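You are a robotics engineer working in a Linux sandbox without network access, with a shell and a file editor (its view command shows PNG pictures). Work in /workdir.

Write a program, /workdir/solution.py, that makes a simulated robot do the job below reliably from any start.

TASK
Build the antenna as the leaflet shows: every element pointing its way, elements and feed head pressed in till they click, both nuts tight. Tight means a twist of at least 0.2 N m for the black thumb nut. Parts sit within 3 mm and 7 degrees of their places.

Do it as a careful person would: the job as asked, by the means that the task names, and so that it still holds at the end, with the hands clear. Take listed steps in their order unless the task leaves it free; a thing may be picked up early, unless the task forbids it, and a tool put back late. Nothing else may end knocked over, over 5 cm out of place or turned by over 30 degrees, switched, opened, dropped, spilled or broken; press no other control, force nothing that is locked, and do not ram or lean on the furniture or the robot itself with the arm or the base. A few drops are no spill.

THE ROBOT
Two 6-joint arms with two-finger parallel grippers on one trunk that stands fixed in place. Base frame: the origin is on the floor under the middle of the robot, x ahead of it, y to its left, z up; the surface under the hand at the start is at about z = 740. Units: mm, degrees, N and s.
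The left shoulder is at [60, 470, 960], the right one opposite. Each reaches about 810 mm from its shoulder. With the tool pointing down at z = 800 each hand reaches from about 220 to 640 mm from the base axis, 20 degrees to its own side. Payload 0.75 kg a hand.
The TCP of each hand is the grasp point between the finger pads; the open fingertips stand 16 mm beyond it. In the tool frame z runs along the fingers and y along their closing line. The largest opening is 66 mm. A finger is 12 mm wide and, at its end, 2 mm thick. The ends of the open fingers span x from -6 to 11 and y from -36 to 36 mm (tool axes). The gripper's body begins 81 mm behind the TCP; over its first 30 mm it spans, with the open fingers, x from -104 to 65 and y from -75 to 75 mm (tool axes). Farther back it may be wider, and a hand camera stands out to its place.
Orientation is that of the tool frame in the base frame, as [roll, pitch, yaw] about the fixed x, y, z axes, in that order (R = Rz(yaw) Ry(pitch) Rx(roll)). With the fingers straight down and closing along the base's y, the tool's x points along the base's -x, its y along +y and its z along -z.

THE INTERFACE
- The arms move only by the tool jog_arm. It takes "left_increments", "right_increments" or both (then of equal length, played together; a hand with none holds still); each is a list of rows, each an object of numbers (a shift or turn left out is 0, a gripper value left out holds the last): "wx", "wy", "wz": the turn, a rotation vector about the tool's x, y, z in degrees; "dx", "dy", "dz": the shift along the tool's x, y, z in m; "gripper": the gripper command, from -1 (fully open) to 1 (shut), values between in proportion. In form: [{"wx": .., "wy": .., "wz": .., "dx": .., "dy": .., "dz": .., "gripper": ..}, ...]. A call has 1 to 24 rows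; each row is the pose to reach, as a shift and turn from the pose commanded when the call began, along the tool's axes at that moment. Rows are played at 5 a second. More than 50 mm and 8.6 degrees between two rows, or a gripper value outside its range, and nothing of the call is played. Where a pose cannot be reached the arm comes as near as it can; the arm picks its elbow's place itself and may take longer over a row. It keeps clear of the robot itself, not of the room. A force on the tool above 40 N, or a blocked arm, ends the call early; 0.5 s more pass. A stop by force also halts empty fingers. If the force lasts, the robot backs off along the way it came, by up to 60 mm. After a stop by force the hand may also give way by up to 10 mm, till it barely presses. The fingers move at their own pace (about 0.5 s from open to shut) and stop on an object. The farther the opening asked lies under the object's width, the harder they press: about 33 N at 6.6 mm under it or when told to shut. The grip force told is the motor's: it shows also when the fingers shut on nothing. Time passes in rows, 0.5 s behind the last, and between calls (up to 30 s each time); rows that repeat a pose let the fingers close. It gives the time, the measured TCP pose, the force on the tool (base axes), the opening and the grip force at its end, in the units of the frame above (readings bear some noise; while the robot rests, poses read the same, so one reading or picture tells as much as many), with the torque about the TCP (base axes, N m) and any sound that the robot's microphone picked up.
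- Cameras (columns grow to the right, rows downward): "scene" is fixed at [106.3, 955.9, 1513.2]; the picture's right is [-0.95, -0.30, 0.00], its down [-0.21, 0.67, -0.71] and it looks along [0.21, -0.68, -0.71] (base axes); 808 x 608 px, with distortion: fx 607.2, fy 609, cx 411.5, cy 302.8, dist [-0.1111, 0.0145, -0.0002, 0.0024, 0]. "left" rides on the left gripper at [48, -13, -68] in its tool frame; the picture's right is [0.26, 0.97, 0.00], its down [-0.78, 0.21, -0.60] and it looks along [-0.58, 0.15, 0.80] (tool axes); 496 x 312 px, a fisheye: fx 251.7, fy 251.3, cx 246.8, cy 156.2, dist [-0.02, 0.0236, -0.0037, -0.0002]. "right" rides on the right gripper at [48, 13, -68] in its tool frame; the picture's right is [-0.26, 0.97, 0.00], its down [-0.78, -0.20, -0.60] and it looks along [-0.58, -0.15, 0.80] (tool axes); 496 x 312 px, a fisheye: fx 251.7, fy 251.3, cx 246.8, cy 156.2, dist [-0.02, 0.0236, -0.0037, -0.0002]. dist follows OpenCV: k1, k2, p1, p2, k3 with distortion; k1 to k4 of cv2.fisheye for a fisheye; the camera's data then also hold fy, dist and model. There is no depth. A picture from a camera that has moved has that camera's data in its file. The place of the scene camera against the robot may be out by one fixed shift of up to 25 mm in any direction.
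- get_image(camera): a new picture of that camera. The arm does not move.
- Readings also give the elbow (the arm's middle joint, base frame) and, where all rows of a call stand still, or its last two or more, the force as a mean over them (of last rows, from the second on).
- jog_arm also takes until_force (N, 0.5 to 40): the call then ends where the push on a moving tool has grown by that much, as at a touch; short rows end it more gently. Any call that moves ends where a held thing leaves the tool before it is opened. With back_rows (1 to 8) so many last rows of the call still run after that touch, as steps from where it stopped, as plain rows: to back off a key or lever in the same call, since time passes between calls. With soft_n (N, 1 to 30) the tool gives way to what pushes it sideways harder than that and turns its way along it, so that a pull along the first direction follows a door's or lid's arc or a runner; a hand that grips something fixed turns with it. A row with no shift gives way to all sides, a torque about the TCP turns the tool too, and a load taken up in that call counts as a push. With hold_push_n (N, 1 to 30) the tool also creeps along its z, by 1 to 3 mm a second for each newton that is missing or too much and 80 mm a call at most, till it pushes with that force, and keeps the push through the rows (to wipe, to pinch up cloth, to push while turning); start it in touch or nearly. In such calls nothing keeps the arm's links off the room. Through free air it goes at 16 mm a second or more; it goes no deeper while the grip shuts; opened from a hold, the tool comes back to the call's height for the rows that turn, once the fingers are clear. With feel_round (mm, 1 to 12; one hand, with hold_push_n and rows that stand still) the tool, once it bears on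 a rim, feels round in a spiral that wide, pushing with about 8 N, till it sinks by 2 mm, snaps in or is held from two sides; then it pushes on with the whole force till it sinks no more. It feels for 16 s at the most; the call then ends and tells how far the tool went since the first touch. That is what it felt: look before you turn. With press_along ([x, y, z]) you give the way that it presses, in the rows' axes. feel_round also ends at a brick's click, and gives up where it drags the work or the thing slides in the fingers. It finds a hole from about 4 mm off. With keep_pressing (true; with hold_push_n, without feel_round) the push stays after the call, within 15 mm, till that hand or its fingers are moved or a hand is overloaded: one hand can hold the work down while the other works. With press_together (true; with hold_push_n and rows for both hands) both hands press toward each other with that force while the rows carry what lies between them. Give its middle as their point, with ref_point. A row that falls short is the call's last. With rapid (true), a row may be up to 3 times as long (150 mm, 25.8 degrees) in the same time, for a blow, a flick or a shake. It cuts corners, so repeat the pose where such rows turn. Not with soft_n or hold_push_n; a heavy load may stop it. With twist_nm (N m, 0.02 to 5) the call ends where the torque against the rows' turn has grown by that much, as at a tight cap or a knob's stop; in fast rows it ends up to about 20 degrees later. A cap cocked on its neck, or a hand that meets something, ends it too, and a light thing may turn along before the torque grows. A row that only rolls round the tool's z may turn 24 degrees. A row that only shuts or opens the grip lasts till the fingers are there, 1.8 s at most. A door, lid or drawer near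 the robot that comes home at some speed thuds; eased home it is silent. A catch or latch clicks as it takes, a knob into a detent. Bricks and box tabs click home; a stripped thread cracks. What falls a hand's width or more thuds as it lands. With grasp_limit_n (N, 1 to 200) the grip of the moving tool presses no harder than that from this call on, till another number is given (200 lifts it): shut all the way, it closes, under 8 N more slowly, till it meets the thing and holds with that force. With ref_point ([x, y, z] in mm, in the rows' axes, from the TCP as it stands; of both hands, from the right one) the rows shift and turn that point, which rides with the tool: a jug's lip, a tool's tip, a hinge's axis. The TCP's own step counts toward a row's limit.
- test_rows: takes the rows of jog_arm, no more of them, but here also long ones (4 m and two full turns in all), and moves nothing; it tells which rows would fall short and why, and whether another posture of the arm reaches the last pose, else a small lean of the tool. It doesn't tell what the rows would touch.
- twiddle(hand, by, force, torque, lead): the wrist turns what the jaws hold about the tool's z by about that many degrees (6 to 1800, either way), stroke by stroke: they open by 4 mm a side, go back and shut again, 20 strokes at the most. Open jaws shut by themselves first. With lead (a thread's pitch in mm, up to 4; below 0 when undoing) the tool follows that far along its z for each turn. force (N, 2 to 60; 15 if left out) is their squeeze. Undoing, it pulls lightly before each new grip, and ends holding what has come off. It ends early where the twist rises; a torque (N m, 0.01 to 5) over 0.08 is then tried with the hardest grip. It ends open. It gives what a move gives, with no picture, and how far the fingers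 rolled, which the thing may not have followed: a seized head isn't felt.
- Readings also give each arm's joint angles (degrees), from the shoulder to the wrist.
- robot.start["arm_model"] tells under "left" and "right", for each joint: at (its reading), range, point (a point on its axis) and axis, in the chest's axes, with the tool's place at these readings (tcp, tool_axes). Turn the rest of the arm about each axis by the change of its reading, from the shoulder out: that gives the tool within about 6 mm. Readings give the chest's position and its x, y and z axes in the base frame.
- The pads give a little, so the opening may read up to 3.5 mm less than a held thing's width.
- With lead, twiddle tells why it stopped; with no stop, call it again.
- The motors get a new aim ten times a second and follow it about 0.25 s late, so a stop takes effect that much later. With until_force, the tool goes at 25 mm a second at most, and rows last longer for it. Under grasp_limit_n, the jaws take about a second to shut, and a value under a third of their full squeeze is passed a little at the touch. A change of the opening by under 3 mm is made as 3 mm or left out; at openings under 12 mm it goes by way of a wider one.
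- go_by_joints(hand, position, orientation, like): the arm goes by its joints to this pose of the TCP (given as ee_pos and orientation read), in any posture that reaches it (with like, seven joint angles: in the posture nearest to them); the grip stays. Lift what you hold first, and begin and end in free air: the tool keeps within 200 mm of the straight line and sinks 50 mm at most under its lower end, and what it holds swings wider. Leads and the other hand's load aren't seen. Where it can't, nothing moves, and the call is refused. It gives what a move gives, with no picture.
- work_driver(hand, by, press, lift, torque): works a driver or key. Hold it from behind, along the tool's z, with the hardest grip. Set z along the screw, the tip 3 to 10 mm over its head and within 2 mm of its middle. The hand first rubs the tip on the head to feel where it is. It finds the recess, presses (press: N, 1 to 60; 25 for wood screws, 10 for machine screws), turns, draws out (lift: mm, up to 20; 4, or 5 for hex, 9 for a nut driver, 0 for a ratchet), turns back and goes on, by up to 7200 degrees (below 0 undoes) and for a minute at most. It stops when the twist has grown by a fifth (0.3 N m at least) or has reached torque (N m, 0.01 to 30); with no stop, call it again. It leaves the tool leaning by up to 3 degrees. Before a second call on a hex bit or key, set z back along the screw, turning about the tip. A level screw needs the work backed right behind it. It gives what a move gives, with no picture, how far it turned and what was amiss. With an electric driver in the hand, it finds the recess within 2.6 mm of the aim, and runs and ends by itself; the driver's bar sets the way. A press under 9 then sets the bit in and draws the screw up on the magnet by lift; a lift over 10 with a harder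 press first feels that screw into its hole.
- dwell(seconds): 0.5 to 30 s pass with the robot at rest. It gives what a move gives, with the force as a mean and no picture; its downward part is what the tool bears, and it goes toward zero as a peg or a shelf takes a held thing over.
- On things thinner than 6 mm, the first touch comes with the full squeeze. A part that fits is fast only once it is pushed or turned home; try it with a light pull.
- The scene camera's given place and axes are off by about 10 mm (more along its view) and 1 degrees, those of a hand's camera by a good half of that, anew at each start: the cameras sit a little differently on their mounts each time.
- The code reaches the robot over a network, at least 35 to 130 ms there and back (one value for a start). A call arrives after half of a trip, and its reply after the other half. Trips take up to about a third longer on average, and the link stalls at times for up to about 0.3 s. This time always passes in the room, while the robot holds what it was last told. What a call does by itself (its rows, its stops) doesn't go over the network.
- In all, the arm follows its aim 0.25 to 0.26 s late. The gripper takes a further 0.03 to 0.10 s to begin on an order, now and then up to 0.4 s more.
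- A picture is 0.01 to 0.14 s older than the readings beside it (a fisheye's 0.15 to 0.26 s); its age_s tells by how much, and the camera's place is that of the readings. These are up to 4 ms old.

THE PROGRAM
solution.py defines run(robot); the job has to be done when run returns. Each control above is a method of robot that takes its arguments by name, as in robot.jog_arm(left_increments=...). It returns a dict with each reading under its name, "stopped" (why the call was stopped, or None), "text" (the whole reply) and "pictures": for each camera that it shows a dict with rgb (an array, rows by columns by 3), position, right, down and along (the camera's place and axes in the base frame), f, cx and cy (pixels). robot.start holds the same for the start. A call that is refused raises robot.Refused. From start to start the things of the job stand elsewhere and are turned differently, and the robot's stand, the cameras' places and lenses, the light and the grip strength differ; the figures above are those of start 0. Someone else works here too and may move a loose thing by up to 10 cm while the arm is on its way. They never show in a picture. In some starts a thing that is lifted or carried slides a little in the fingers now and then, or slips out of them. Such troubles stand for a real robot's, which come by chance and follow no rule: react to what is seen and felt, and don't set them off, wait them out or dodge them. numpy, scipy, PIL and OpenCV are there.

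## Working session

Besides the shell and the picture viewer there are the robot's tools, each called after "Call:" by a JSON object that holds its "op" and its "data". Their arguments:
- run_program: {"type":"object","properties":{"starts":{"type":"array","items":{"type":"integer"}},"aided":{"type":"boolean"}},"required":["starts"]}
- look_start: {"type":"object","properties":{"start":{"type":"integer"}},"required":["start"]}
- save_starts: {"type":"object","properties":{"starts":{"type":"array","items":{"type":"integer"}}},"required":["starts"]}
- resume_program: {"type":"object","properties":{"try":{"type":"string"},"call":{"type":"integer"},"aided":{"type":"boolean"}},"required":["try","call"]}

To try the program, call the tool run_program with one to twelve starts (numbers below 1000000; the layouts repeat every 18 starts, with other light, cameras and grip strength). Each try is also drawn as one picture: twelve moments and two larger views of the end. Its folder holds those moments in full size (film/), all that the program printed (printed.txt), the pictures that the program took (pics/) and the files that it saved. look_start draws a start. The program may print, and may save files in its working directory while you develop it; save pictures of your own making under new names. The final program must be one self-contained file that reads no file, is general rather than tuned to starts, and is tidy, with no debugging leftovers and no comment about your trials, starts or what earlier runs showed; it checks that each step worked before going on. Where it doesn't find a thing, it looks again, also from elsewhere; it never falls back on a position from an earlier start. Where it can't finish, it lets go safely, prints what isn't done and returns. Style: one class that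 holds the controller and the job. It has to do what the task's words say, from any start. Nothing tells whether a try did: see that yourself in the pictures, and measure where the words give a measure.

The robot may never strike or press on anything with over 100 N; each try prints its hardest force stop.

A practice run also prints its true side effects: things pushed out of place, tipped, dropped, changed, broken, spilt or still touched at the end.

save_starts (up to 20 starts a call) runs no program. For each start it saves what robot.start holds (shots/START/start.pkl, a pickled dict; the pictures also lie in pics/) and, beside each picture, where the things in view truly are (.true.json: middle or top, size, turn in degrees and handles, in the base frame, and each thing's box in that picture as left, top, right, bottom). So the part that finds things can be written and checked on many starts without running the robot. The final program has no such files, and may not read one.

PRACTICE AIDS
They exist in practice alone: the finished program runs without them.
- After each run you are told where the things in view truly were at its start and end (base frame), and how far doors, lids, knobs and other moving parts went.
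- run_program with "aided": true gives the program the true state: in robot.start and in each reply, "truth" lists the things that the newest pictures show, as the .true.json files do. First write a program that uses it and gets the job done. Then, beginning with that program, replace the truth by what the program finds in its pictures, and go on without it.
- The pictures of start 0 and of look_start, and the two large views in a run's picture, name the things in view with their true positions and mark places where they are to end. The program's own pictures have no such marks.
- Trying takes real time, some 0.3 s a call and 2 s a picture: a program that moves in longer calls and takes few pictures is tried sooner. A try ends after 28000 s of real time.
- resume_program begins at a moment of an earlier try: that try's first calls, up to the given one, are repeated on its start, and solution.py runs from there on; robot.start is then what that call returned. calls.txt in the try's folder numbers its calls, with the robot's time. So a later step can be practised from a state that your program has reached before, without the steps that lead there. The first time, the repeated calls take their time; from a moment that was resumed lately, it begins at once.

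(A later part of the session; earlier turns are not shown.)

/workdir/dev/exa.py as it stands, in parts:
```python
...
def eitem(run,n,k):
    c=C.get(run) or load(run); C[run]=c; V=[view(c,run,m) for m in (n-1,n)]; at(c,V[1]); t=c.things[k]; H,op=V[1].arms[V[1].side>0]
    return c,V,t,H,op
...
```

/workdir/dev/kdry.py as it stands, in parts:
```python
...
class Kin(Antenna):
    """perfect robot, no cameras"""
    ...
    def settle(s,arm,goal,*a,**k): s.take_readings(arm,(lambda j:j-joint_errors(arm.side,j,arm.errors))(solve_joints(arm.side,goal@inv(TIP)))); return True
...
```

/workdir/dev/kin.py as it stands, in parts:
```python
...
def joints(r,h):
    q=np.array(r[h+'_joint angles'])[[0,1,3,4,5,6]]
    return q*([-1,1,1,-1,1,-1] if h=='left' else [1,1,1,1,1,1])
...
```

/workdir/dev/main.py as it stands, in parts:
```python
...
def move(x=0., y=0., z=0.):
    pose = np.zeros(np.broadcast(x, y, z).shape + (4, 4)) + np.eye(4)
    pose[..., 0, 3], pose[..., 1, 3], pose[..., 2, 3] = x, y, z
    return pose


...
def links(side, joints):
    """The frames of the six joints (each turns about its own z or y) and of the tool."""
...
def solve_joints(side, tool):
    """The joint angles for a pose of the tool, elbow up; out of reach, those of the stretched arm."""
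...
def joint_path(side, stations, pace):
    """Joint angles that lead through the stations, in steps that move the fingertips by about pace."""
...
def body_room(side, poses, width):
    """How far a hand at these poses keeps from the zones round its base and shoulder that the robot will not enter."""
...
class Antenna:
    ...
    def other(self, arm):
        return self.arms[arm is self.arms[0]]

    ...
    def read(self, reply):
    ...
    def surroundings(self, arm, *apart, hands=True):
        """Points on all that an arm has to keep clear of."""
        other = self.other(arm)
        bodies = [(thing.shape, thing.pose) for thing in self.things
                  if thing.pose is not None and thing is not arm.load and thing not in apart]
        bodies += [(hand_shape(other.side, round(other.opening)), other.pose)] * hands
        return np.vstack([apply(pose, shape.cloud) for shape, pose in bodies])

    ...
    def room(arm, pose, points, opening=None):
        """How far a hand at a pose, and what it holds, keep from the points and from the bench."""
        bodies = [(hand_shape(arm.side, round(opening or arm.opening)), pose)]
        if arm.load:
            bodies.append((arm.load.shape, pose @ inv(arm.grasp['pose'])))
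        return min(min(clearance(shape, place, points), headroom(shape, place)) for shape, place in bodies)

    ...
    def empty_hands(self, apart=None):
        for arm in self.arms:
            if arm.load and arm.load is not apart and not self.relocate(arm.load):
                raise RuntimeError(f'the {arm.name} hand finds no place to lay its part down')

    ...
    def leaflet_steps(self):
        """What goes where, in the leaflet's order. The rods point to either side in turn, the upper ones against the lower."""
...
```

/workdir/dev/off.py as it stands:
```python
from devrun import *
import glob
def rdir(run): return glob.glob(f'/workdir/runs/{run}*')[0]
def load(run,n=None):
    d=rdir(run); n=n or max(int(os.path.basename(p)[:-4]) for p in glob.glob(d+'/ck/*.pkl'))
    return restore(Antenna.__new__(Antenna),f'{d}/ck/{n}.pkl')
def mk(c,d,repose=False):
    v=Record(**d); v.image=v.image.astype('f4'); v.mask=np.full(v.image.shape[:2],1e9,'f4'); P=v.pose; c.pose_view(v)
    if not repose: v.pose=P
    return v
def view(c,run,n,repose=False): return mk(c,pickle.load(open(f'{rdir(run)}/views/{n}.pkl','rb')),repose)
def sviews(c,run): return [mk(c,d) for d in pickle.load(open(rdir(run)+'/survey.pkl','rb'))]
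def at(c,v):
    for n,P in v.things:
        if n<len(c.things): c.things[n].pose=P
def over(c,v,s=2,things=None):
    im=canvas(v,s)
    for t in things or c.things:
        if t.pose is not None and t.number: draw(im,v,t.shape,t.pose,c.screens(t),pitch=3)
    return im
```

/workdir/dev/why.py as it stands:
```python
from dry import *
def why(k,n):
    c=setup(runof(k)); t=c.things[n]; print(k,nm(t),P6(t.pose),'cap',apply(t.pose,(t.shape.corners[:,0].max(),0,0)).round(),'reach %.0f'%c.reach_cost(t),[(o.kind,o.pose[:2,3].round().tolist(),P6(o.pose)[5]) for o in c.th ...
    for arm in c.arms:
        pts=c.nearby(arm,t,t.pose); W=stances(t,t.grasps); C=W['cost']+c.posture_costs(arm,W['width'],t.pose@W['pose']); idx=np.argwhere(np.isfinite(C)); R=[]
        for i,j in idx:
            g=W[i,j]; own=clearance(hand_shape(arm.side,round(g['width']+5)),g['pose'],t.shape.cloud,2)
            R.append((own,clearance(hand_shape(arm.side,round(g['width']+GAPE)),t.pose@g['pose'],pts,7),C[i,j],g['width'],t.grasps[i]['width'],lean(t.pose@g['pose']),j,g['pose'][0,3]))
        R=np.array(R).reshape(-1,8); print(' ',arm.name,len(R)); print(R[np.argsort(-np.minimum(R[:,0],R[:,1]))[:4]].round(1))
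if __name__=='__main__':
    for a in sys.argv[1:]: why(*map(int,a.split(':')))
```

```bash
cd /workdir/runs; grep -n -B12 -A3 "no free way" 035_start43/notes.txt | cut -c1-220 | head -60; echo ------; grep -n -B12 -A3 "no free way" 035_start51/notes.txt | cut -c1-220 | head -50; cat ../dev/exb.py
```

```text
118-  #452 grip right 6.4 moved [-0.0, -1.2, 0.6, 0.1, -0.0, -0.2]
119- #456 route green element9 8.7 r w8 p[30.8, 6.5, 3.7] z[-0.0, 0.87, 0.5] y[0.0, 0.5, -0.9] l w18 p[0.0, 0.0, -3.0] z[0.0, 0.0, -1.0] y[0.0, -1.0, 0.0] 
120-  v74 load other [0.7, -0.5, -0.2, 0.7, -0.3, 0.6] sc 0.63/84 
121-  #466 grip left 16.8 moved [0.6, 0.5, 0.3, -0.1, 0.1, 0.0]
122- #470 route green element9 1.4 l w18 p[-0.1, -0.0, -3.7] z[-0.0, -0.0, -1.0] y[0.0, -1.0, 0.0] 
123-  v75 load own [-0.1, -0.1, 0.1, -0.0, 0.0, -0.1] sc 0.58/28 
124-   site [-0.2, -0.0, 0.2, -0.1, 0.2, 0.1] sc 0.82/433
125-   #480 jog_arm stopped in row 2 (left hand): the force on the tool passed its limit at 50 N (the readings are from after the stop)
126-!! the left arm was stopped: stopped in row 2 (left hand): the force on the tool passed its limit at 50 N (the readings are from after the stop); the commanded pose is now the measured one
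127- #481 route green element9 1.5 l w18 p[0.0, 0.1, -3.8] z[-0.0, 0.0, -1.0] y[0.0, -1.0, -0.0] 
128-  v76 load own [-0.3, -0.0, 0.1, 0.0, -0.0, -0.0] sc 0.04/23 
129-  relocate green element9 [360.7, 54.9, 963.7, 30.4, 0.4, 179.7]
130:!! the left arm finds no free way
131- #492 route green element9 1.5 l w18 p[0.0, 0.1, -3.8] z[-0.0, 0.0, -1.0] y[0.0, -1.0, -0.0] 
132-  v79 load own [-0.2, -0.0, 0.0, 0.0, -0.0, -0.0] sc 0.01/23 
133-  relocate green element9 [361.6, 52.8, 957.9, 29.8, 0.1, 179.9]
------
103-  #394 grip right 6.7 moved [0.3, 0.9, 0.6, -0.2, -0.1, -0.1]
104- #395 route green element9 8.6 r w8 p[40.7, 2.1, -0.0] z[-0.26, 0.96, -0.0] y[0.0, 0.0, 1.0] l w18 p[0.0, 0.0, -3.0] z[0.0, 0.0, -1.0] y[0.0, -1.0, 0.0] 
105-  v65 load other [0.0, 0.4, -0.2, -0.9, -0.3, -0.7] sc 0.79/91 
106-  #403 grip left 16.9 moved [0.1, -0.0, 0.4, 0.1, -0.0, -0.1]
107- #407 route green element9 0.6 l w18 p[-0.5, -0.0, -2.2] z[-0.0, -0.0, -1.0] y[0.0, -1.0, 0.0] 
108-  v66 load own [0.1, 0.0, -0.0, 0.0, -0.0, 0.0] sc 0.55/25 
109-   site [-0.1, -0.2, 0.3, 0.0, 0.1, 0.0] sc 0.83/428
110-   settle False 15 [0.2 0.5 0.1] [0.1, 0.1, 0.2]
111-     trace [-45.  50.  50.   0.  80. -46.] [-0.3, 0.0, 9.1] [1.9, -1.8, 9.0] [2.2, -2.1, 8.9] [3.0, -2.3, 7.2] [2.3, -2.1, 4.4] [2.3, -2.0, 3.4] [2.0, -1.9, 2.8] [-3.2, -0.3, -9.2] [-3.4, -0.3, -9.3] [-4.7, 2.9, -9.1
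112-     tracej [-0.04, -0.71, -0.4, -0.07, 0.89, 0.02] [-0.06, -0.8, -0.21, 0.03, 0.01, 0.06] [-0.02, -0.77, -0.25, -0.04, -0.06, 0.2] [-0.13, -0.72, -0.02, 0.33, -0.54, 0.21] [-0.14, -0.5, 0.1, 0.25, -0.66, 0.1] [-0.13
113-  v67 load own [2.6, 0.0, -0.4, -0.0, 0.0, -0.1] sc 0.10/28 
114-  relocate green element9 [358.7, 52.6, 963.2, 30.4, 0.6, 179.8]
115:!! the left arm finds no free way
116- #438 route green element9 0.6 l w18 p[-0.6, -0.0, -2.2] z[-0.0, -0.0, -1.0] y[-0.0, -1.0, 0.0] 
117-  v70 load own [0.0, -0.1, 0.0, -0.0, -0.0, -0.0] sc 0.07/23 
118-  relocate green element9 [359.5, 51.1, 956.5, 29.7, 0.6, 179.5]
119:!! the left arm finds no free way
120- #450 route green element9 0.6 l w18 p[-0.6, -0.0, -2.2] z[-0.0, -0.0, -1.0] y[-0.0, -1.0, 0.0] 
121-  v73 load own [-0.1, 0.1, -0.0, 0.0, 0.0, 0.0] sc 0.06/23 
122-  v75 examine [1.9, 0.7, 8.9, -1.9, 3.1, -0.1] firm False merits [-30, -27, -27, -23, -19, -15] best 0.40/143 29
from exa import *
ims=[]
for run,n,k,d,b in exs(sys.argv[1]):
    c,V,t,H,op=eitem(run,n,k); a=c.arms[V[1].side>0]; a.pose,a.opening,a.load=H,op,t; P=t.pose
    t0=time.time(); r=c.find_load(a,V); a.load=None
    print(run[-2:],n,k,'ex',d.tolist(),b,'now %.2f/%d'%(r.score,r.count),st(inv(P)@r.pose),'%.0fs'%(time.time()-t0))
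    if r.score<.6 or b<.5:
        for v in V:
            im=canvas(v,2); draw(im,v,t.shape,r.pose,c.load_screens(a,v)[-1:],pitch=3); im=im[20:400,280:730].copy(); cv2.putText(im,f'{run[-2:]}:{n} %.2f'%r.score,(5,20),0,.7,(255,255,0),2); ims.append(im)
mont(ims[:16],4)
```

```bash
cd /workdir/dev; export OMP_NUM_THREADS=1 OPENBLAS_NUM_THREADS=1; cat lg.py; cat sv.py; python3 lg.py 035_start43 470 484 | cut -c1-250; python3 lg.py 035_start51 407 428 | cut -c1-250
```

```text
from off import *
def log(run):
    L=[]; f=open(f'/workdir/runs/{run}/log.pkl','rb')
    while 1:
        try: L.append(pickle.load(f))
        except EOFError: return L
def tool(r,a):
    T=move(*r[a+'_ee_pos']); T[:3,:3]=Rotation.from_euler('xyz',r[a+'_orientation'],degrees=True).as_matrix(); return T
def show(run,a,b):
    for n,name,who,k,r in log(run):
        if a<=n<=b and name=='jog_arm':
            arm='left' if 'left_increments' in k else 'right'; cnt,row=k[arm+'_increments']; T=tool(r,arm)
            print(n,who,arm[0],cnt,np.round([row[x]*s for x,s in zip(('dx','dy','dz','wx','wy','wz'),(1e3,)*3+(1,)*3)],1).tolist(),{x[:6]:y for x,y in k.items() if 'incr' not in x and x!='press_along'},'tip',(T@TIP)[:3,3].round(1).tolist(),'J',solve_joints(1 if arm=='left' else -1,T).round(1).tolist(),'F',np.round(r[arm+'_contact_force']).astype(int).tolist(),r[arm+'_gripper_width'],'STOP'*bool(r['stopped']))
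if __name__=='__main__': show(sys.argv[1],int(sys.argv[2]),int(sys.argv[3]))
from off import *
def shown(items,cols=3,s=1.2):
    ims=[]; C={}
    for run,n in items:
        c=C.setdefault(run,None) or load(run); C[run]=c
        v=view(c,run,n); at(c,v); im=over(c,v,s); cv2.putText(im,f'{run[-2:]}:{n}',(5,20),0,.7,(255,255,0),2); ims.append(im)
    mont(ims,min(cols,len(ims)) if len(ims)!=4 else 2)
if __name__=='__main__':
    items=[]
    for a in sys.argv[1:]:
        if a.isdigit(): items.append((run,int(a)))
        else: run=a
    shown(items)
470 follow r 15 [-32.4, -159.1, -112.2, 29.2, -5.2, -47.2] {} tip [286.6, -543.5, 1003.4] J [-17.9, -23.5, 121.2, 0.3, 79.8, -23.1] F [5, -2, 0] 17.5 
471 follow l 24 [80.2, -6.8, -19.6, 4.4, -49.5, 125.7] {} tip [401.8, 16.4, 885.7] J [-44.7, 42.8, 57.9, -22.1, 74.7, -79.8] F [-7, 8, -2] 16.8 
472 follow l 12 [-74.0, 10.9, 16.4, -15.6, -19.1, 41.6] {} tip [447.9, 69.2, 841.9] J [-46.3, 48.7, 52.1, 1.7, 78.9, -44.6] F [-9, 8, -1] 16.8 
475 follow l 4 [-1.2, -0.5, 11.4, -0.5, -0.7, 0.0] {} tip [450.8, 66.6, 841.9] J [-46.7, 48.7, 52.1, 2.9, 77.9, -45.0] F [0, -1, 16] 16.8 
476 follow l 2 [-0.1, 2.3, 7.7, -0.5, 0.5, -0.2] {} tip [451.4, 66.3, 841.5] J [-46.7, 48.7, 52.1, 3.0, 77.7, -45.0] F [-1, 0, 20] 16.8 
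477 follow l 2 [2.1, 2.0, 10.2, -0.7, 0.9, -0.1] {} tip [451.7, 66.2, 841.4] J [-46.7, 48.8, 52.1, 2.9, 77.7, -44.9] F [-4, 5, 26] 16.8 
478 follow l 2 [2.4, 2.1, 10.2, -0.7, 0.9, -0.0] {} tip [452.2, 66.3, 841.4] J [-46.6, 48.8, 52.0, 2.9, 77.6, -44.9] F [-9, 9, 26] 16.8 
479 follow l 2 [2.8, 2.1, 10.1, -0.8, 0.9, 0.0] {} tip [452.4, 66.3, 840.4] J [-46.6, 48.8, 52.2, 2.8, 77.4, -45.1] F [-6, 2, 29] 16.8 
480 follow l 2 [2.6, 1.9, 9.0, -0.8, 0.8, 0.0] {} tip [450.7, 67.9, 824.9] J [-46.6, 50.3, 52.3, 2.8, 76.9, -45.0] F [-1, 1, 2] 15.0 STOP
481 follow l 7 [-4.9, -0.7, -58.9, 1.3, -1.4, -0.2] {} tip [450.8, 67.7, 862.7] J [-46.6, 48.6, 48.2, 2.8, 82.9, -45.0] F [0, 0, -3] 14.5 
482 follow l 4 [4.6, 3.0, 40.0, -0.8, 1.4, 0.3] {} tip [451.7, 66.2, 849.1] J [-46.6, 48.6, 50.8, 2.6, 79.3, -45.0] F [3, -3, 2] 14.5 
407 follow r 2 [2.8, -1.3, 0.3, 0.1, 0.1, 0.0] {} tip [278.3, -543.7, 1003.6] J [-17.7, -24.0, 121.5, -0.7, 81.4, -20.6] F [4, 0, 0] 16.5 
408 follow l 24 [50.7, -28.8, -19.4, -13.4, -67.4, 116.2] {} tip [362.5, 25.3, 860.9] J [-45.9, 44.4, 60.6, -25.0, 79.3, -61.4] F [-7, 7, 0] 16.9 
409 follow l 12 [-91.8, 10.3, -21.0, -13.3, -23.4, 19.9] {} tip [451.8, 73.0, 844.0] J [-46.0, 49.8, 49.6, 2.5, 81.5, -46.9] F [0, 0, 6] 16.9 
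412 follow l 4 [-0.8, -1.3, 9.0, -0.2, -0.3, -0.1] {} tip [452.5, 72.0, 843.8] J [-46.2, 49.9, 49.5, 2.8, 81.2, -47.1] F [-9, 8, 11] 16.9 
413 follow l 2 [-0.2, -0.3, 7.4, -0.3, 0.1, 0.1] {} tip [454.5, 70.3, 843.7] J [-46.2, 49.8, 49.7, 2.9, 80.3, -47.1] F [-8, 8, 15] 16.9 
414 follow l 2 [2.0, 1.5, 10.1, -0.8, 0.7, 0.1] {} tip [454.8, 70.0, 843.6] J [-46.2, 49.8, 49.7, 2.8, 80.3, -47.0] F [-3, 4, 24] 16.9 
415 follow l 2 [2.8, 1.6, 10.3, -0.9, 0.8, 0.1] {} tip [455.5, 69.8, 842.0] J [-46.3, 49.9, 49.9, 3.2, 79.8, -46.9] F [-8, 9, 25] 16.9 
416 follow l 2 [3.2, 1.5, 8.7, -0.7, 0.9, 0.1] {} tip [454.9, 69.9, 839.2] J [-46.3, 50.1, 50.0, 3.1, 79.7, -47.1] F [-5, 6, 26] 16.9 
417 follow l 2 [1.8, 2.7, 3.8, -0.6, 0.6, -0.1] {} tip [454.8, 70.0, 838.2] J [-46.3, 50.3, 49.9, 3.1, 79.8, -47.1] F [-1, 1, 26] 16.9 
418 follow l 2 [2.0, 1.5, 3.2, -0.4, 0.5, 0.0] {} tip [454.6, 70.1, 837.6] J [-46.2, 50.3, 49.9, 3.0, 79.8, -47.1] F [6, -6, 27] 16.9 
419 follow l 2 [2.3, 1.9, 5.4, -0.7, 0.7, 0.0] {} tip [449.8, 71.6, 825.6] J [-46.4, 51.3, 50.3, 2.8, 79.8, -47.2] F [4, -3, 28] 15.4 
420 follow l 2 [-7.0, -0.3, -21.0, 1.5, -1.7, -0.4] {} tip [449.6, 71.5, 825.5] J [-46.4, 51.3, 50.3, 2.6, 79.8, -47.3] F [0, -1, 14] 15.4 
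421 follow l 2 [-3.2, 0.6, -10.7, 0.5, -0.8, -0.1] {} tip [448.6, 74.5, 825.7] J [-46.3, 51.6, 49.8, 2.9, 81.0, -47.0] F [-5, 2, 7] 15.0 
422 follow l 2 [-4.7, -2.0, -10.6, 1.2, -1.1, -0.2] {} tip [448.7, 74.5, 825.6] J [-46.3, 51.6, 49.8, 2.9, 81.0, -47.0] F [-6, 3, 2] 14.8 
423 follow l 2 [-4.5, -1.7, -10.9, 1.1, -1.1, -0.2] {} tip [455.9, 77.3, 827.3] J [-45.7, 51.5, 49.6, 3.3, 80.6, -47.0] F [4, -4, 0] 14.6 
424 follow l 2 [3.5, -5.6, -9.4, 0.9, -0.4, 0.5] {} tip [453.3, 73.9, 826.7] J [-46.1, 51.6, 49.6, 3.1, 80.4, -47.0] F [2, 0, -2] 14.6 
425 follow l 2 [1.3, -0.1, -8.0, 0.3, -0.1, 0.0] {} tip [451.3, 73.6, 828.3] J [-46.1, 51.2, 50.0, 2.8, 80.4, -47.1] F [9, -10, -1] 14.6 
426 follow l 2 [-2.9, -2.0, -7.0, 0.8, -0.9, -0.0] {} tip [452.9, 72.7, 834.4] J [-46.1, 50.7, 49.8, 2.8, 80.5, -47.1] F [6, -6, -2] 14.6 
427 follow l 2 [-0.1, 0.1, 0.0, -0.0, 0.0, -0.0] {} tip [453.0, 72.5, 834.8] J [-46.1, 50.6, 49.9, 2.8, 80.3, -47.2] F [3, -4, -3] 14.6 
```

```bash
cd /workdir/dev; export OMP_NUM_THREADS=1 OPENBLAS_NUM_THREADS=1; python3 sv.py 035_start43 74 75 76 035_start51 65 66 67; grep -n "^== ck" ../runs/035_start43/notes.txt | tail -4;  grep -n "^== ck" ../runs/035_start51/notes.txt | tail -4
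```

```text
76:== ck 325 step 2 yellow element t=677 real=952 cpu=109 view=59
178:== ck 631 step 3 green element t=1282 real=1566 cpu=165 view=103
201:== ck 707 step 4 blue element t=1429 real=1719 cpu=171 view=113
218:== ck 750 step 5 purple element t=1513 real=1801 cpu=175 view=119
2:== ck 100 survey t=199 real=325 cpu=42 view=30
37:== ck 213 step 0 red element t=465 real=761 cpu=101 view=43
57:== ck 275 step 1 orange element t=595 real=882 cpu=107 view=50
75:== ck 326 step 2 yellow element t=697 real=971 cpu=112 view=56
```

View /workdir/v/a.png

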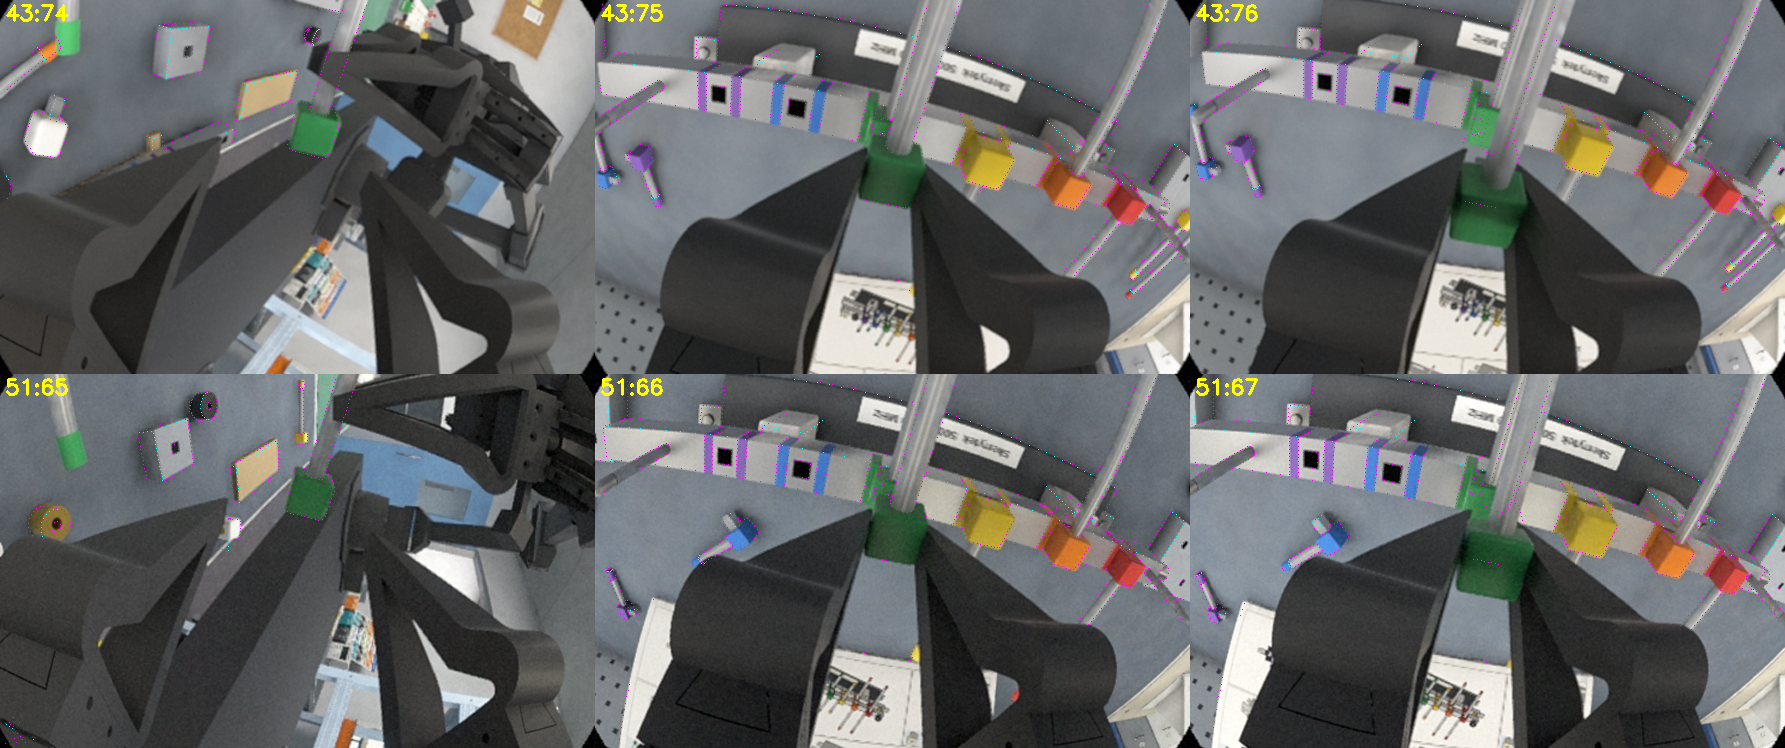

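```bash
cd /workdir/runs; sed -n 76,118p 035_start43/notes.txt | cut -c1-200; echo; sed -n 75,103p 035_start51/notes.txt | cut -c1-200
```

```text
== ck 325 step 2 yellow element t=677 real=952 cpu=109 view=59
 #325 route green element8 21.9 l w8 p[31.0, 5.0, -0.0] z[0.0, 1.0, -0.0] y[0.0, -0.0, -1.0] r w8 p[54.0, -6.9, 4.0] z[0.0, -0.87, 0.5] y[0.0, -0.5, -0.9] l w18 p[0.0, 0.0, -3.0] z[0.0, 0.0, -1.0] y[0
  v60 confirm True [-0.1, -0.7, 0.5, 0.0, 0.1, 0.7] head -0.0 flat 0.93/103 free 0.93 last 0.93/103
  v61 confirm True [0.2, -0.4, 0.1, -0.0, -0.1, 0.1] head 0.3 flat 0.90/254 free 0.90 last 0.91/151
  #335 grip left 6.4 moved [0.0, -0.1, 0.2, -0.0, 0.0, -0.0]
 #336 route green element8 19.3 l w8 p[30.4, 4.7, -0.0] z[-0.0, 1.0, -0.0] y[0.0, -0.0, -1.0] r w8 p[54.0, -6.9, 4.0] z[0.0, -0.87, 0.5] y[0.0, -0.5, -0.9] l w18 p[0.0, 0.0, -3.0] z[0.0, 0.0, -1.0] y[
  v62 load other [0.3, -1.4, -1.1, 1.3, -0.0, -0.4] sc 0.73/113 
  #346 grip right 6.4 moved [-0.8, -0.7, 0.4, 0.1, -0.2, -0.4]
 #350 route green element8 8.4 r w8 p[54.3, -6.5, 3.8] z[-0.0, -0.87, 0.5] y[0.0, -0.5, -0.9] l w18 p[0.0, 0.0, -3.0] z[0.0, 0.0, -1.0] y[0.0, 1.0, 0.0] 
  v63 load other [-1.8, -1.2, -0.6, -2.2, 0.2, 0.5] sc 0.83/99 
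  #360 grip left 16.8 moved [0.4, 0.5, 0.3, -0.0, -0.0, 0.1]
 #364 route green element8 0.4 l w18 p[0.2, 0.0, -2.5] z[-0.0, 0.0, -1.0] y[0.0, 1.0, 0.0] 
  v64 load own [0.3, -0.1, -0.4, -0.1, -0.0, 0.3] sc 0.64/47 
   site [0.3, -0.0, 0.4, -0.0, 0.1, 0.0] sc 0.86/434
  v65 load own [0.1, -0.0, -0.3, -0.1, -0.1, 0.2] sc 0.76/47 
   site [0.3, -0.0, 0.1, -0.0, 0.1, 0.0] sc 0.87/431
   #378 jog_arm hold_p=12 feel_r=3 the left went: [-0.6, 0.5, -9.8] | stopped in row 5 (left hand): sank
   feel [0.1, 0.5, 17.0, -0.2, 0.1, 0.1] -> [-0.4, 0.1, 2.2, 0.2, 0.6, 0.3] False 16.8
   #380 jog_arm until_=38 heard: snap
!! the left arm was stopped: it fell short
!! the left arm was stopped: it fell short
 #381 route green element8 0.2 l w18 p[-0.2, 0.1, -1.9] z[-0.0, 0.0, -1.0] y[0.0, 1.0, 0.0] 
   #382 jog_arm stopped in row 4 (left hand): the held thing left the tool
!! the left arm was stopped: stopped in row 4 (left hand): the held thing left the tool; the commanded pose is now the measured one
!! the green element slipped out of the left hand
 #382 route green element9 30.8 r w18 p[1.4, 0.0, 1.4] z[-0.71, 0.0, -0.71] y[0.0, 1.0, 0.0] ASKEW
  v66 confirm True [-1.2, 1.8, -1.4, 0.0, -1.1, -0.9] head 9.5 flat 0.70/67 free 0.70 last 0.70/67
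  v67 confirm True [0.4, -1.2, 1.5, -0.0, -0.3, 0.4] head 11.0 flat 0.77/187 free 0.77 last 0.83/109
!! the right hand missed the green element
 #397 route green element9 30.2 r w18 p[1.4, 0.0, 1.4] z[-0.71, 0.0, -0.71] y[0.0, -1.0, -0.0] ASKEW
  v68 confirm True [0.7, 0.8, 0.2, 0.3, 2.3, -5.0] head 11.1 flat 0.69/112 free 0.70 last 0.69/112
  v69 confirm True [0.0, -0.2, -0.1, 0.1, -1.1, -2.1] head 11.0 flat 0.71/255 free 0.71 last 0.73/143
!! the right hand missed the green element
 #411 route green element9 32.2 r w18 p[0.0, 0.0, -3.0] z[0.0, 0.0, -1.0] y[0.0, 1.0, 0.0] l w8 p[54.0, -7.7, 2.1] z[0.0, -0.97, 0.26] y[0.0, -0.3, -1.0] r w8 p[31.0, 6.9, 4.0] z[0.0, 0.87, 0.5] y[0.0
  v70 confirm True [1.7, 0.9, -1.7, -0.1, 0.8, 1.5] head 9.2 flat 0.82/88 free 0.82 last 0.82/88
  v71 confirm True [-0.6, -0.4, 1.6, -0.0, 0.3, -0.1] head 10.9 flat 0.83/211 free 0.83 last 0.85/117
  #426 grip right 16.8 moved [0.1, -0.3, -0.2, 0.1, -0.0, -0.1]
 #427 route green element9 30.6 r w18 p[0.7, 0.0, -3.6] z[-0.01, 0.0, -1.0] y[0.0, 1.0, 0.0] l w8 p[54.0, -7.7, 2.1] z[0.0, -0.97, 0.26] y[0.0, -0.3, -1.0] r w8 p[31.0, 6.9, 4.0] z[0.0, 0.87, 0.5] y[0
  v72 load other [0.6, -0.7, -0.5, 1.3, -0.4, -0.1] sc 0.69/146 
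  #439 grip left 6.7 moved [0.7, 0.4, -0.0, -0.3, 0.0, 0.3]
 #442 route green element9 20.5 l w8 p[54.9, -5.6, 1.5] z[0.01, -0.97, 0.26] y[0.0, -0.3, -1.0] r w8 p[31.0, 6.9, 4.0] z[0.0, 0.87, 0.5] y[0.0, 0.5, -0.9] l w18 p[0.0, 0.0, -3.0] z[0.0, 0.0, -1.0] y[0
  v73 load other [-0.1, -1.1, -0.5, -1.1, 0.4, 1.4] sc 0.73/134 
  #452 grip right 6.4 moved [-0.0, -1.2, 0.6, 0.1, -0.0, -0.2]

== ck 326 step 2 yellow element t=697 real=971 cpu=112 view=56
 #326 route green element8 23.0 l w8 p[31.0, 5.0, -0.0] z[0.0, 1.0, -0.0] y[0.0, -0.0, -1.0] r w8 p[54.0, -6.9, 4.0] z[0.0, -0.87, 0.5] y[0.0, -0.5, -0.9] l w18 p[0.0, 0.0, -3.0] z[0.0, 0.0, -1.0] y[0
  v57 confirm True [-0.4, -0.9, -0.5, -0.0, -0.2, 0.3] head 0.5 flat 0.91/113 free 0.90 last 0.90/113
  v58 confirm True [0.0, 0.3, -0.0, 0.0, 0.3, -1.0] head 1.4 flat 0.91/261 free 0.91 last 0.92/150
  #336 grip left 6.7 moved [-0.1, 0.0, 0.4, 0.0, -0.0, -0.0]
 #337 route green element8 19.7 l w8 p[31.0, 4.4, -0.0] z[0.0, 1.0, -0.0] y[0.0, -0.0, -1.0] r w8 p[54.0, -6.9, 4.0] z[0.0, -0.87, 0.5] y[0.0, -0.5, -0.9] l w18 p[0.0, 0.0, -3.0] z[0.0, 0.0, -1.0] y[0
  v59 load other [-0.9, -1.1, -0.8, 0.1, -0.0, 0.3] sc 0.75/80 
  #346 grip right 6.7 moved [0.1, -0.8, 0.4, 0.1, -0.0, -0.1]
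 #350 route green element8 8.4 r w8 p[55.2, -6.5, 3.8] z[0.0, -0.87, 0.5] y[0.0, -0.5, -0.9] l w18 p[0.0, 0.0, -3.0] z[0.0, 0.0, -1.0] y[0.0, 1.0, 0.0] 
  v60 load other [-0.2, -0.9, -0.2, -0.4, 0.3, 0.5] sc 0.79/103 
  #360 grip left 16.9 moved [0.5, 0.5, 0.5, -0.0, 0.1, -0.3]
 #364 route green element8 1.4 l w18 p[0.0, 0.0, -3.8] z[0.0, 0.0, -1.0] y[0.0, 1.0, 0.0] 
  v61 load own [0.2, 0.1, -0.3, 0.0, -0.1, -0.2] sc 0.70/42 
   site [-0.2, 0.3, 0.3, 0.0, -0.1, 0.0] sc 0.88/427
  v62 load own [0.1, 0.0, -0.1, 0.0, -0.3, -0.1] sc 0.81/40 
   site [-0.1, 0.1, 0.3, 0.0, 0.0, 0.1] sc 0.86/424
   #378 jog_arm hold_p=12 feel_r=3 the left went: [-0.6, 0.4, -10.5] | stopped in row 5 (left hand): sank
   feel [-0.1, 0.2, 15.4, -0.0, 0.0, -0.2] -> [-1.0, 0.1, 1.7, 0.2, 0.7, 0.1] False 16.9
   #380 jog_arm until_=38 heard: snap
!! the left arm was stopped: it fell short
!! the left arm was stopped: it fell short
 #381 route green element8 1.1 l w18 p[-0.3, -0.1, -3.4] z[-0.01, -0.0, -1.0] y[-0.0, 1.0, -0.0] 
   #382 jog_arm stopped in row 4 (left hand): the held thing left the tool
!! the left arm was stopped: stopped in row 4 (left hand): the held thing left the tool; the commanded pose is now the measured one
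!! the green element slipped out of the left hand
 #382 route green element9 12.9 r w8 p[41.3, 2.5, -0.0] z[-0.26, 0.97, -0.0] y[0.0, 0.0, 1.0] l w18 p[0.0, 0.0, -3.0] z[0.0, 0.0, -1.0] y[0.0, 1.0, 0.0] 
  v63 confirm True [-2.5, -0.6, -0.7, 0.0, 0.9, -0.2] head -0.1 flat 0.83/127 free 0.84 last 0.83/128
  v64 confirm True [0.2, -1.9, -0.5, -0.0, -0.4, 1.6] head 0.1 flat 0.83/258 free 0.83 last 0.87/131
  #394 grip right 6.7 moved [0.3, 0.9, 0.6, -0.2, -0.1, -0.1]
```

```bash
cd /workdir/dev; cat exa.py; cat kdry.py; cat off.py | head -60
```

```text
from fh import *
def exs(runs):
    out=[]
    for f in sorted(glob.glob(f'/workdir/runs/{runs}_*/notes.txt')):
        run=f.split('/')[-2]; k=None
        for l in open(f):
            m=re.search(r'route (\w+ [a-z ]+)(\d+)',l)
            if m: k=int(m[2])
            m=re.search(r'v(\d+) examine (\[.*?\]).*best ([\d.]+)',l)
            if m: out.append((run,int(m[1]),k,np.array(eval(m[2])),float(m[3])))
    return out
def eitem(run,n,k):
    c=C.get(run) or load(run); C[run]=c; V=[view(c,run,m) for m in (n-1,n)]; at(c,V[1]); t=c.things[k]; H,op=V[1].arms[V[1].side>0]
    return c,V,t,H,op
def fingers(op): return make_shape([(finger_solid(k,op,(0,53)),'black') for k in (1,-1)])
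if __name__=='__main__':
    ims=[]
    for run,n,k,d,b in exs('035'):
        if k==19: continue
        c,V,t,H,op=eitem(run,n,k); F=fingers(op); scr=[(t.shape,t.pose@to_pose(d),.5)]
        r=fit(V,F,H,[3,3,3,1,1,1],scr,(10,6,3,2,1.5)); s=[fit([v],F,H,[3,3,3,1,1,1],scr,(10,6,3,2,1.5)) for v in V]
        G=inv(t.pose)@H
        print(run[-2:],n,k,'ex',d[:3].tolist(),b,'hand %.2f/%d'%(r.score,r.count),(inv(t.pose)[:3,:3]@(r.pose[:3,3]-H[:3,3])).round(1).tolist(),st(inv(H)@r.pose)[3:],'single %.2f %.2f'%(s[0].score,s[1].score))
        if len(ims)<6:
            for v in V:
                im=canvas(v,2); draw(im,v,F,r.pose,scr,pitch=3); ims.append(im[60:400,200:800])
    mont(ims,3)
from why import *
class Kin(Antenna):
    """perfect robot, no cameras"""
    def follow(s,arm,path,opening=None,extra=0.,**u):
        if opening is not None and not arm.load: arm.opening=opening
        s.take_readings(arm,path[-1]-joint_errors(arm.side,path[-1],arm.errors)); return False
    def settle(s,arm,goal,*a,**k): s.take_readings(arm,(lambda j:j-joint_errors(arm.side,j,arm.errors))(solve_joints(arm.side,goal@inv(TIP)))); return True
    def shun(s,t,g,c,*a): print('  shun',nm(t),c,gs(g)); Antenna.shun(t,g,c,*a)
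    def set_fingers(s,arm,o): arm.opening=o if o else s.tried[1]['width']
    def look(s,arm): return None
    def confirm(s,t,v): return True
    def measure_load(s,a,v): return True
    def examine(s,arm):
        other=s.other(arm); s.park(other); s.travel(arm, move(360, 50 * arm.side, TABLE + 215) @ turn('x', -30 * arm.side) @ DOWN)
        for yaw in (20, -20):
            slant = turn('z', yaw * arm.side) @ turn('x', 50 * arm.side) @ DOWN
            s.travel(other, placed(slant, arm.pose[:3, 3]) @ move(*-apply(other.mount, (0, -50, 190))), OPEN)
        s.park(other)
    def site(s,v,step): return step.base.pose@step.place
    def feel_in(s,arm,f): s.line(arm,move(z=s.target(s.cur)[2,3]-arm.load.pose[2,3])@arm.pose); s.snapped=True
    def inspect(s,t,g,v): t.pose=g
    def tighten(s,step):
        arm,poses=s.stroke(step.base.pose@step.place); s.park(s.other(arm)); s.travel(arm,poses[0]@move(z=-STANDOFF),45); step.thing.pose=step.base.pose@step.place
    def search(s,t,v=()): raise RuntimeError('missing')
    def carry_out(s,step):
        s.cur=step
        if EX and step.kind=="upper boom" and not step.begun:
            f=s.measure_load; s.measure_load=lambda a,v:(delattr(s,'measure_load'),s.examine(a),False)[2]
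        Antenna.carry_out(s,step)
    def lift_out(s,arm):
        P=arm.pose; t0=time.time(); s.trace=[]; Antenna.lift_out(s,arm); d=arm.pose[:3,3]-P[:3,3]
        if norm(d[:2])>8: print('  lift',nm(arm.load),P[:3,3].round(),d.round(),'turn',gap(P,arm.pose)[1].round(),'room %.0f'%s.room(arm,arm.pose,s.surroundings(arm,hands=False)),'%.0fs'%(time.time()-t0))
    def lay_down(s,arm,goal):
        t=arm.load; Antenna.lay_down(s,arm,goal); print('  laid',nm(t),P6(t.pose@move(*t.shape.middle)))
    def attempt(s,a,*x,tries=12): return Antenna.attempt(s,a,*x,tries=min(tries,3))
    def survey(s): pass
EX=1
if __name__=='__main__':
    for k in sys.argv[1:]:
        c=setup(runof(int(k))); c.__class__=Kin; c.steps=c.leaflet_steps(); t0=time.time(); print('layout',k,flush=True)
        main.print=print; c.build(); print('  %.0fs'%(time.time()-t0),flush=True)
from devrun import *
import glob
def rdir(run): return glob.glob(f'/workdir/runs/{run}*')[0]
def load(run,n=None):
    d=rdir(run); n=n or max(int(os.path.basename(p)[:-4]) for p in glob.glob(d+'/ck/*.pkl'))
    return restore(Antenna.__new__(Antenna),f'{d}/ck/{n}.pkl')
def mk(c,d,repose=False):
    v=Record(**d); v.image=v.image.astype('f4'); v.mask=np.full(v.image.shape[:2],1e9,'f4'); P=v.pose; c.pose_view(v)
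    if not repose: v.pose=P
    return v
def view(c,run,n,repose=False): return mk(c,pickle.load(open(f'{rdir(run)}/views/{n}.pkl','rb')),repose)
def sviews(c,run): return [mk(c,d) for d in pickle.load(open(rdir(run)+'/survey.pkl','rb'))]
def at(c,v):
    for n,P in v.things:
        if n<len(c.things): c.things[n].pose=P
def over(c,v,s=2,things=None):
    im=canvas(v,s)
    for t in things or c.things:
        if t.pose is not None and t.number: draw(im,v,t.shape,t.pose,c.screens(t),pitch=3)
    return im
```

```bash
cd /workdir/dev; export OMP_NUM_THREADS=1 OPENBLAS_NUM_THREADS=1; cat > nf.py <<'E'
from kdry import *
from exa import *
import traceback
run,n,k=sys.argv[1],int(sys.argv[2]),int(sys.argv[3])
c,V,t,H,op=eitem(run,n,k); c.__class__=Kin; c.steps=c.leaflet_steps()
a=c.arms[V[1].side>0]; o=c.other(a)
c.settle(a,H); c.settle(o,move(280, 540 * o.side, 1000) @ DOWN); o.parked=True; a.parked=False
a.opening=op; a.load=t; a.grasp=t.grasps[0].copy(); a.grasp['pose']=inv(t.pose)@H; a.grasp['width']=18; a.examined=0;a.misses=0
tr=Kin.travel
def travel(s,arm,goal,opening=None):
    print('travel',arm.name,P6(goal),'room',s.room(arm,goal,s.surroundings(arm)),s.room(arm,arm.pose,s.surroundings(arm)),solve_joints(arm.side,goal@inv(TIP)).round(),arm.joints.round(),body_room(arm.side,goal[None],arm.opening)); tr(s,arm,goal,opening)
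Kin.travel=travel
try: c.empty_hands()
except Exception: traceback.print_exc()
E
python3 nf.py 035_start51 69 9 2>&1 | tail; python3 nf.py 035_start43 78 9 2>&1 | tail
```

```text
  File "/workdir/dev/main.py", line 1863, in lay_down
    self.travel(arm, move(z=25) @ pose)
    ~~~~~~~~~~~^^^^^^^^^^^^^^^^^^^^^^^^
  File "/workdir/dev/nf.py", line 11, in travel
    print('travel',arm.name,P6(goal),'room',s.room(arm,goal,s.surroundings(arm)),s.room(arm,arm.pose,s.surroundings(arm)),solve_joints(arm.side,goal@inv(TIP)).round(),arm.joints.round(),body_room(arm.side,goal[None],arm.opening)); tr(s,arm,goal,opening)
                                                                                                                                                                                                                                       ~~^^^^^^^^^^^^^^^^^^^^
  File "/workdir/dev/main.py", line 1167, in travel
    raise RuntimeError(f'the {arm.name} arm finds no free way')
RuntimeError: the left arm finds no free way
travel left [300.2, 134.1, 785.3, 180.0, 0.0, 45.1] room 16.0 16.0 [-55.  27. 105.  -0.  48.  80.] [-46.  17.  89. -26.  54. -34.] [48.05]
travel left [336.8, 275.8, 783.7, 180.0, 0.0, -68.1] room 16.0 16.0 [ -35.   17.  124.   -0.   40. -147.] [-45.  17.  89. -26.  54. -33.] [84.68]
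  laid green element9 [351.2, 239.6, 754.1, -0.0, -0.1, -68.2]
```

```bash
cd /workdir/dev; export OMP_NUM_THREADS=1 OPENBLAS_NUM_THREADS=1; cat >> nf.py <<'E'
ch=main.cheapest
def ch2(costs,extra,patience=400):
    if extra.__name__=='trouble' and 'travel' in extra.__qualname__:
        V=dict(zip(extra.__code__.co_freevars,[x.cell_contents for x in extra.__closure__]))
        arm=V['arm']; print('ends',V['ends'])
        for i in (0,1,10,len(costs)-3,len(costs)-1):
            w=V['ways'][i]; poses=links(arm.side, joint_path(arm.side, [arm.joints, *w], 10))[-1] @ TIP
            print(i,np.round(w).tolist(),[round(c.room(arm,p,V['points'],V['widest'])) for p in poses],body_room(arm.side,poses,V['widest']).min())
    return ch(costs,extra,patience)
main.cheapest=ch2
c.dice=np.random.default_rng(0)
try: c.empty_hands()
except Exception: pass
E
python3 nf.py 035_start51 69 9 2>&1 | tail -8 | cut -c1-600
```

```text
travel left [373.0, 222.7, 785.3, 180.0, 0.0, 90.1] room 11.727240778600653 16.0 [-39.  25. 108.  -0.  47.  51.] [-46.  17.  89. -26.  54. -34.] [126.89]
ends [16.0, np.float64(11.727240778600653)]
0 [[-39.0, 25.0, 108.0, -0.0, 47.0, 51.0]] [16, 16, 16, 16, 16, 16, 16, 16, 16, 16, 16, 16, 16, 16, 16, 16, 16, 16, 16, 16, 16, 16, 16, 16, 16, 16, 16, 16, 14, 11, 8, 5, 1, -1, -3, -3, -2, -3, -1, 3, 6, 8, 11, 13, 15, 13, 12, 12, 12, 12, 12] 125.43229250950037
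1 [[-46.0, 17.0, 89.0, -26.0, 54.0, -34.0], [-39.0, 25.0, 108.0, -0.0, 47.0, 51.0], [-39.0, 25.0, 108.0, -0.0, 47.0, 51.0]] [16, 16, 16, 16, 16, 16, 16, 16, 16, 16, 16, 16, 16, 16, 16, 16, 16, 16, 16, 16, 16, 16, 16, 16, 16, 16, 16, 16, 16, 14, 11, 8, 5, 1, -1, -3, -3, -2, -3, -1, 3, 6, 8, 11, 13, 15, 13, 12, 12, 12, 12, 12, 12] 125.43229250950037
10 [[-46.0, 17.0, 89.0, -26.0, 54.0, -34.0], [-39.0, 10.0, 94.0, -0.0, 76.0, 51.0], [-39.0, 25.0, 108.0, -0.0, 47.0, 51.0]] [16, 16, 16, 16, 16, 16, 16, 16, 16, 16, 16, 16, 16, 16, 16, 16, 16, 16, 16, 16, 16, 16, 16, 16, 16, 16, 16, 16, 16, 16, 16, 16, 16, 16, 16, 16, 16, 16, 16, 16, 16, 16, 16, 16, 16, 16, 16, 16, 16, 16, 16, 16, 16, 16, 16, 16, 16, 16, 16, 16, 16, 16, 16, 16, 16, 16, 16, 16, 13, 12] 99.0
70 [[-39.0, 5.0, 84.0, -24.0, 72.0, -35.0], [-39.0, 10.0, 94.0, -0.0, 76.0, 51.0], [-39.0, 25.0, 108.0, -0.0, 47.0, 51.0]] [16, 16, 16, 16, 16, 16, 16, 16, 16, 16, 16, 16, 16, 16, 16, 16, 16, 16, 16, 16, 16, 16, 16, 16, 16, 16, 16, 16, 16, 16, 16, 16, 16, 16, 16, 16, 16, 16, 16, 16, 16, 16, 16, 16, 16, 16, 16, 16, 16, 16, 16, 16, 16, 16, 16, 16, 16, 16, 16, 16, 16, 16, 16, 16, 16, 16, 16, 16, 16, 16, 16, 16, 16, 16, 16, 16, 16, 16, 16, 16, 13, 12] 99.0
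72 [[-39.0, 5.0, 84.0, -24.0, 72.0, -35.0], [-35.0, 16.0, 73.0, -12.0, 82.0, 11.0], [-39.0, 10.0, 94.0, -0.0, 76.0, 51.0], [-39.0, 25.0, 108.0, -0.0, 47.0, 51.0]] [16, 16, 16, 16, 16, 16, 16, 16, 16, 16, 16, 16, 16, 16, 16, 16, 16, 16, 16, 16, 16, 16, 16, 16, 16, 16, 16, 16, 16, 16, 16, 16, 16, 16, 16, 16, 16, 16, 16, 16, 16, 16, 16, 16, 16, 16, 16, 16, 16, 16, 16, 16, 16, 16, 16, 16, 16, 16, 16, 16, 16, 16, 16, 16, 16, 16, 16, 16, 16, 16, 16, 16, 16, 16, 16, 16, 16, 16, 16, 16, 13, 12] 99.0
  laid green element9 [372.9, 262.2, 754.0, 0.0, 0.0, 90.1]
```

```bash
cd /workdir/dev; export OMP_NUM_THREADS=1 OPENBLAS_NUM_THREADS=1; python3 - <<'E'
s=open('nf.py').read()
s=s.replace("try: c.empty_hands()\nexcept Exception: traceback.print_exc()\n","").replace("c.dice=np.random.default_rng(0)\n","").replace("[round(c.room(arm,p,V['points'],V['widest'])) for p in poses]","[round(c.room(arm,p,V['points'],V['widest'])) for p in poses][::2]")
open('nf.py','w').write(s)
E
python3 nf.py 035_start51 69 9 2>&1 | tail -8 | cut -c1-500
```

```text
travel left [300.2, 134.1, 785.3, 180.0, 0.0, 45.1] room 16.0 16.0 [-55.  27. 105.  -0.  48.  80.] [-46.  17.  89. -26.  54. -34.] [48.05]
ends [16.0, 16.0]
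0 [[-55.0, 27.0, 105.0, -0.0, 48.0, 80.0]] [16, 16, 16, 16, 16, 16, 16, 16, 16, 16, 16, 16, 16, 16, 16, 16, 16, 16, 16, 16, 16, 16, 13, 10, 6, 3, 1, -1, -2, 0, 3, 6, 10, 13, 16, 16, 16] 48.05256888804669
1 [[-46.0, 17.0, 89.0, -26.0, 54.0, -34.0], [-55.0, 27.0, 105.0, -0.0, 48.0, 80.0], [-55.0, 27.0, 105.0, -0.0, 48.0, 80.0]] [16, 16, 16, 16, 16, 16, 16, 16, 16, 16, 16, 16, 16, 16, 16, 16, 16, 16, 16, 16, 16, 16, 16, 11, 8, 4, 2, -1, -2, -1, 2, 5, 8, 11, 14, 16, 16, 16] 48.05256888804669
10 [[-46.0, 17.0, 89.0, -26.0, 54.0, -34.0], [-55.0, 12.0, 91.0, -0.0, 77.0, 80.0], [-55.0, 27.0, 105.0, -0.0, 48.0, 80.0]] [16, 16, 16, 16, 16, 16, 16, 16, 16, 16, 16, 16, 16, 16, 16, 16, 16, 16, 16, 16, 16, 16, 16, 16, 16, 16, 16, 16, 16, 16, 16, 16, 16, 16, 16, 16, 16, 16, 16, 16, 16, 16, 16, -2, 4, 16] 48.05256888804669
70 [[-39.0, 5.0, 84.0, -24.0, 72.0, -35.0], [-55.0, 12.0, 91.0, -0.0, 77.0, 80.0], [-55.0, 27.0, 105.0, -0.0, 48.0, 80.0]] [16, 16, 16, 16, 16, 16, 16, 16, 16, 16, 16, 16, 16, 16, 16, 16, 16, 16, 16, 16, 16, 16, 16, 16, 16, 16, 16, 16, 16, 16, 16, 16, 16, 16, 16, 16, 16, 16, 16, 16, 16, 16, 16, 16, 16, 16, 16, 16, 16, -2, 4, 16] 48.05256888804669
72 [[-39.0, 5.0, 84.0, -24.0, 72.0, -35.0], [-39.0, 23.0, 62.0, -13.0, 87.0, 28.0], [-55.0, 12.0, 91.0, -0.0, 77.0, 80.0], [-55.0, 27.0, 105.0, -0.0, 48.0, 80.0]] [16, 16, 16, 16, 16, 16, 16, 16, 16, 16, 16, 16, 16, 16, 16, 16, 16, 16, 16, 16, 16, 16, 16, 16, 16, 16, 16, 16, 16, 16, 16, 16, 16, 16, 16, 16, 16, 16, 16, 16, 16, 16, 16, 16, 16, 16, 16, 16, 16, 16, -2, 4, 16] 48.05256888804669
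```

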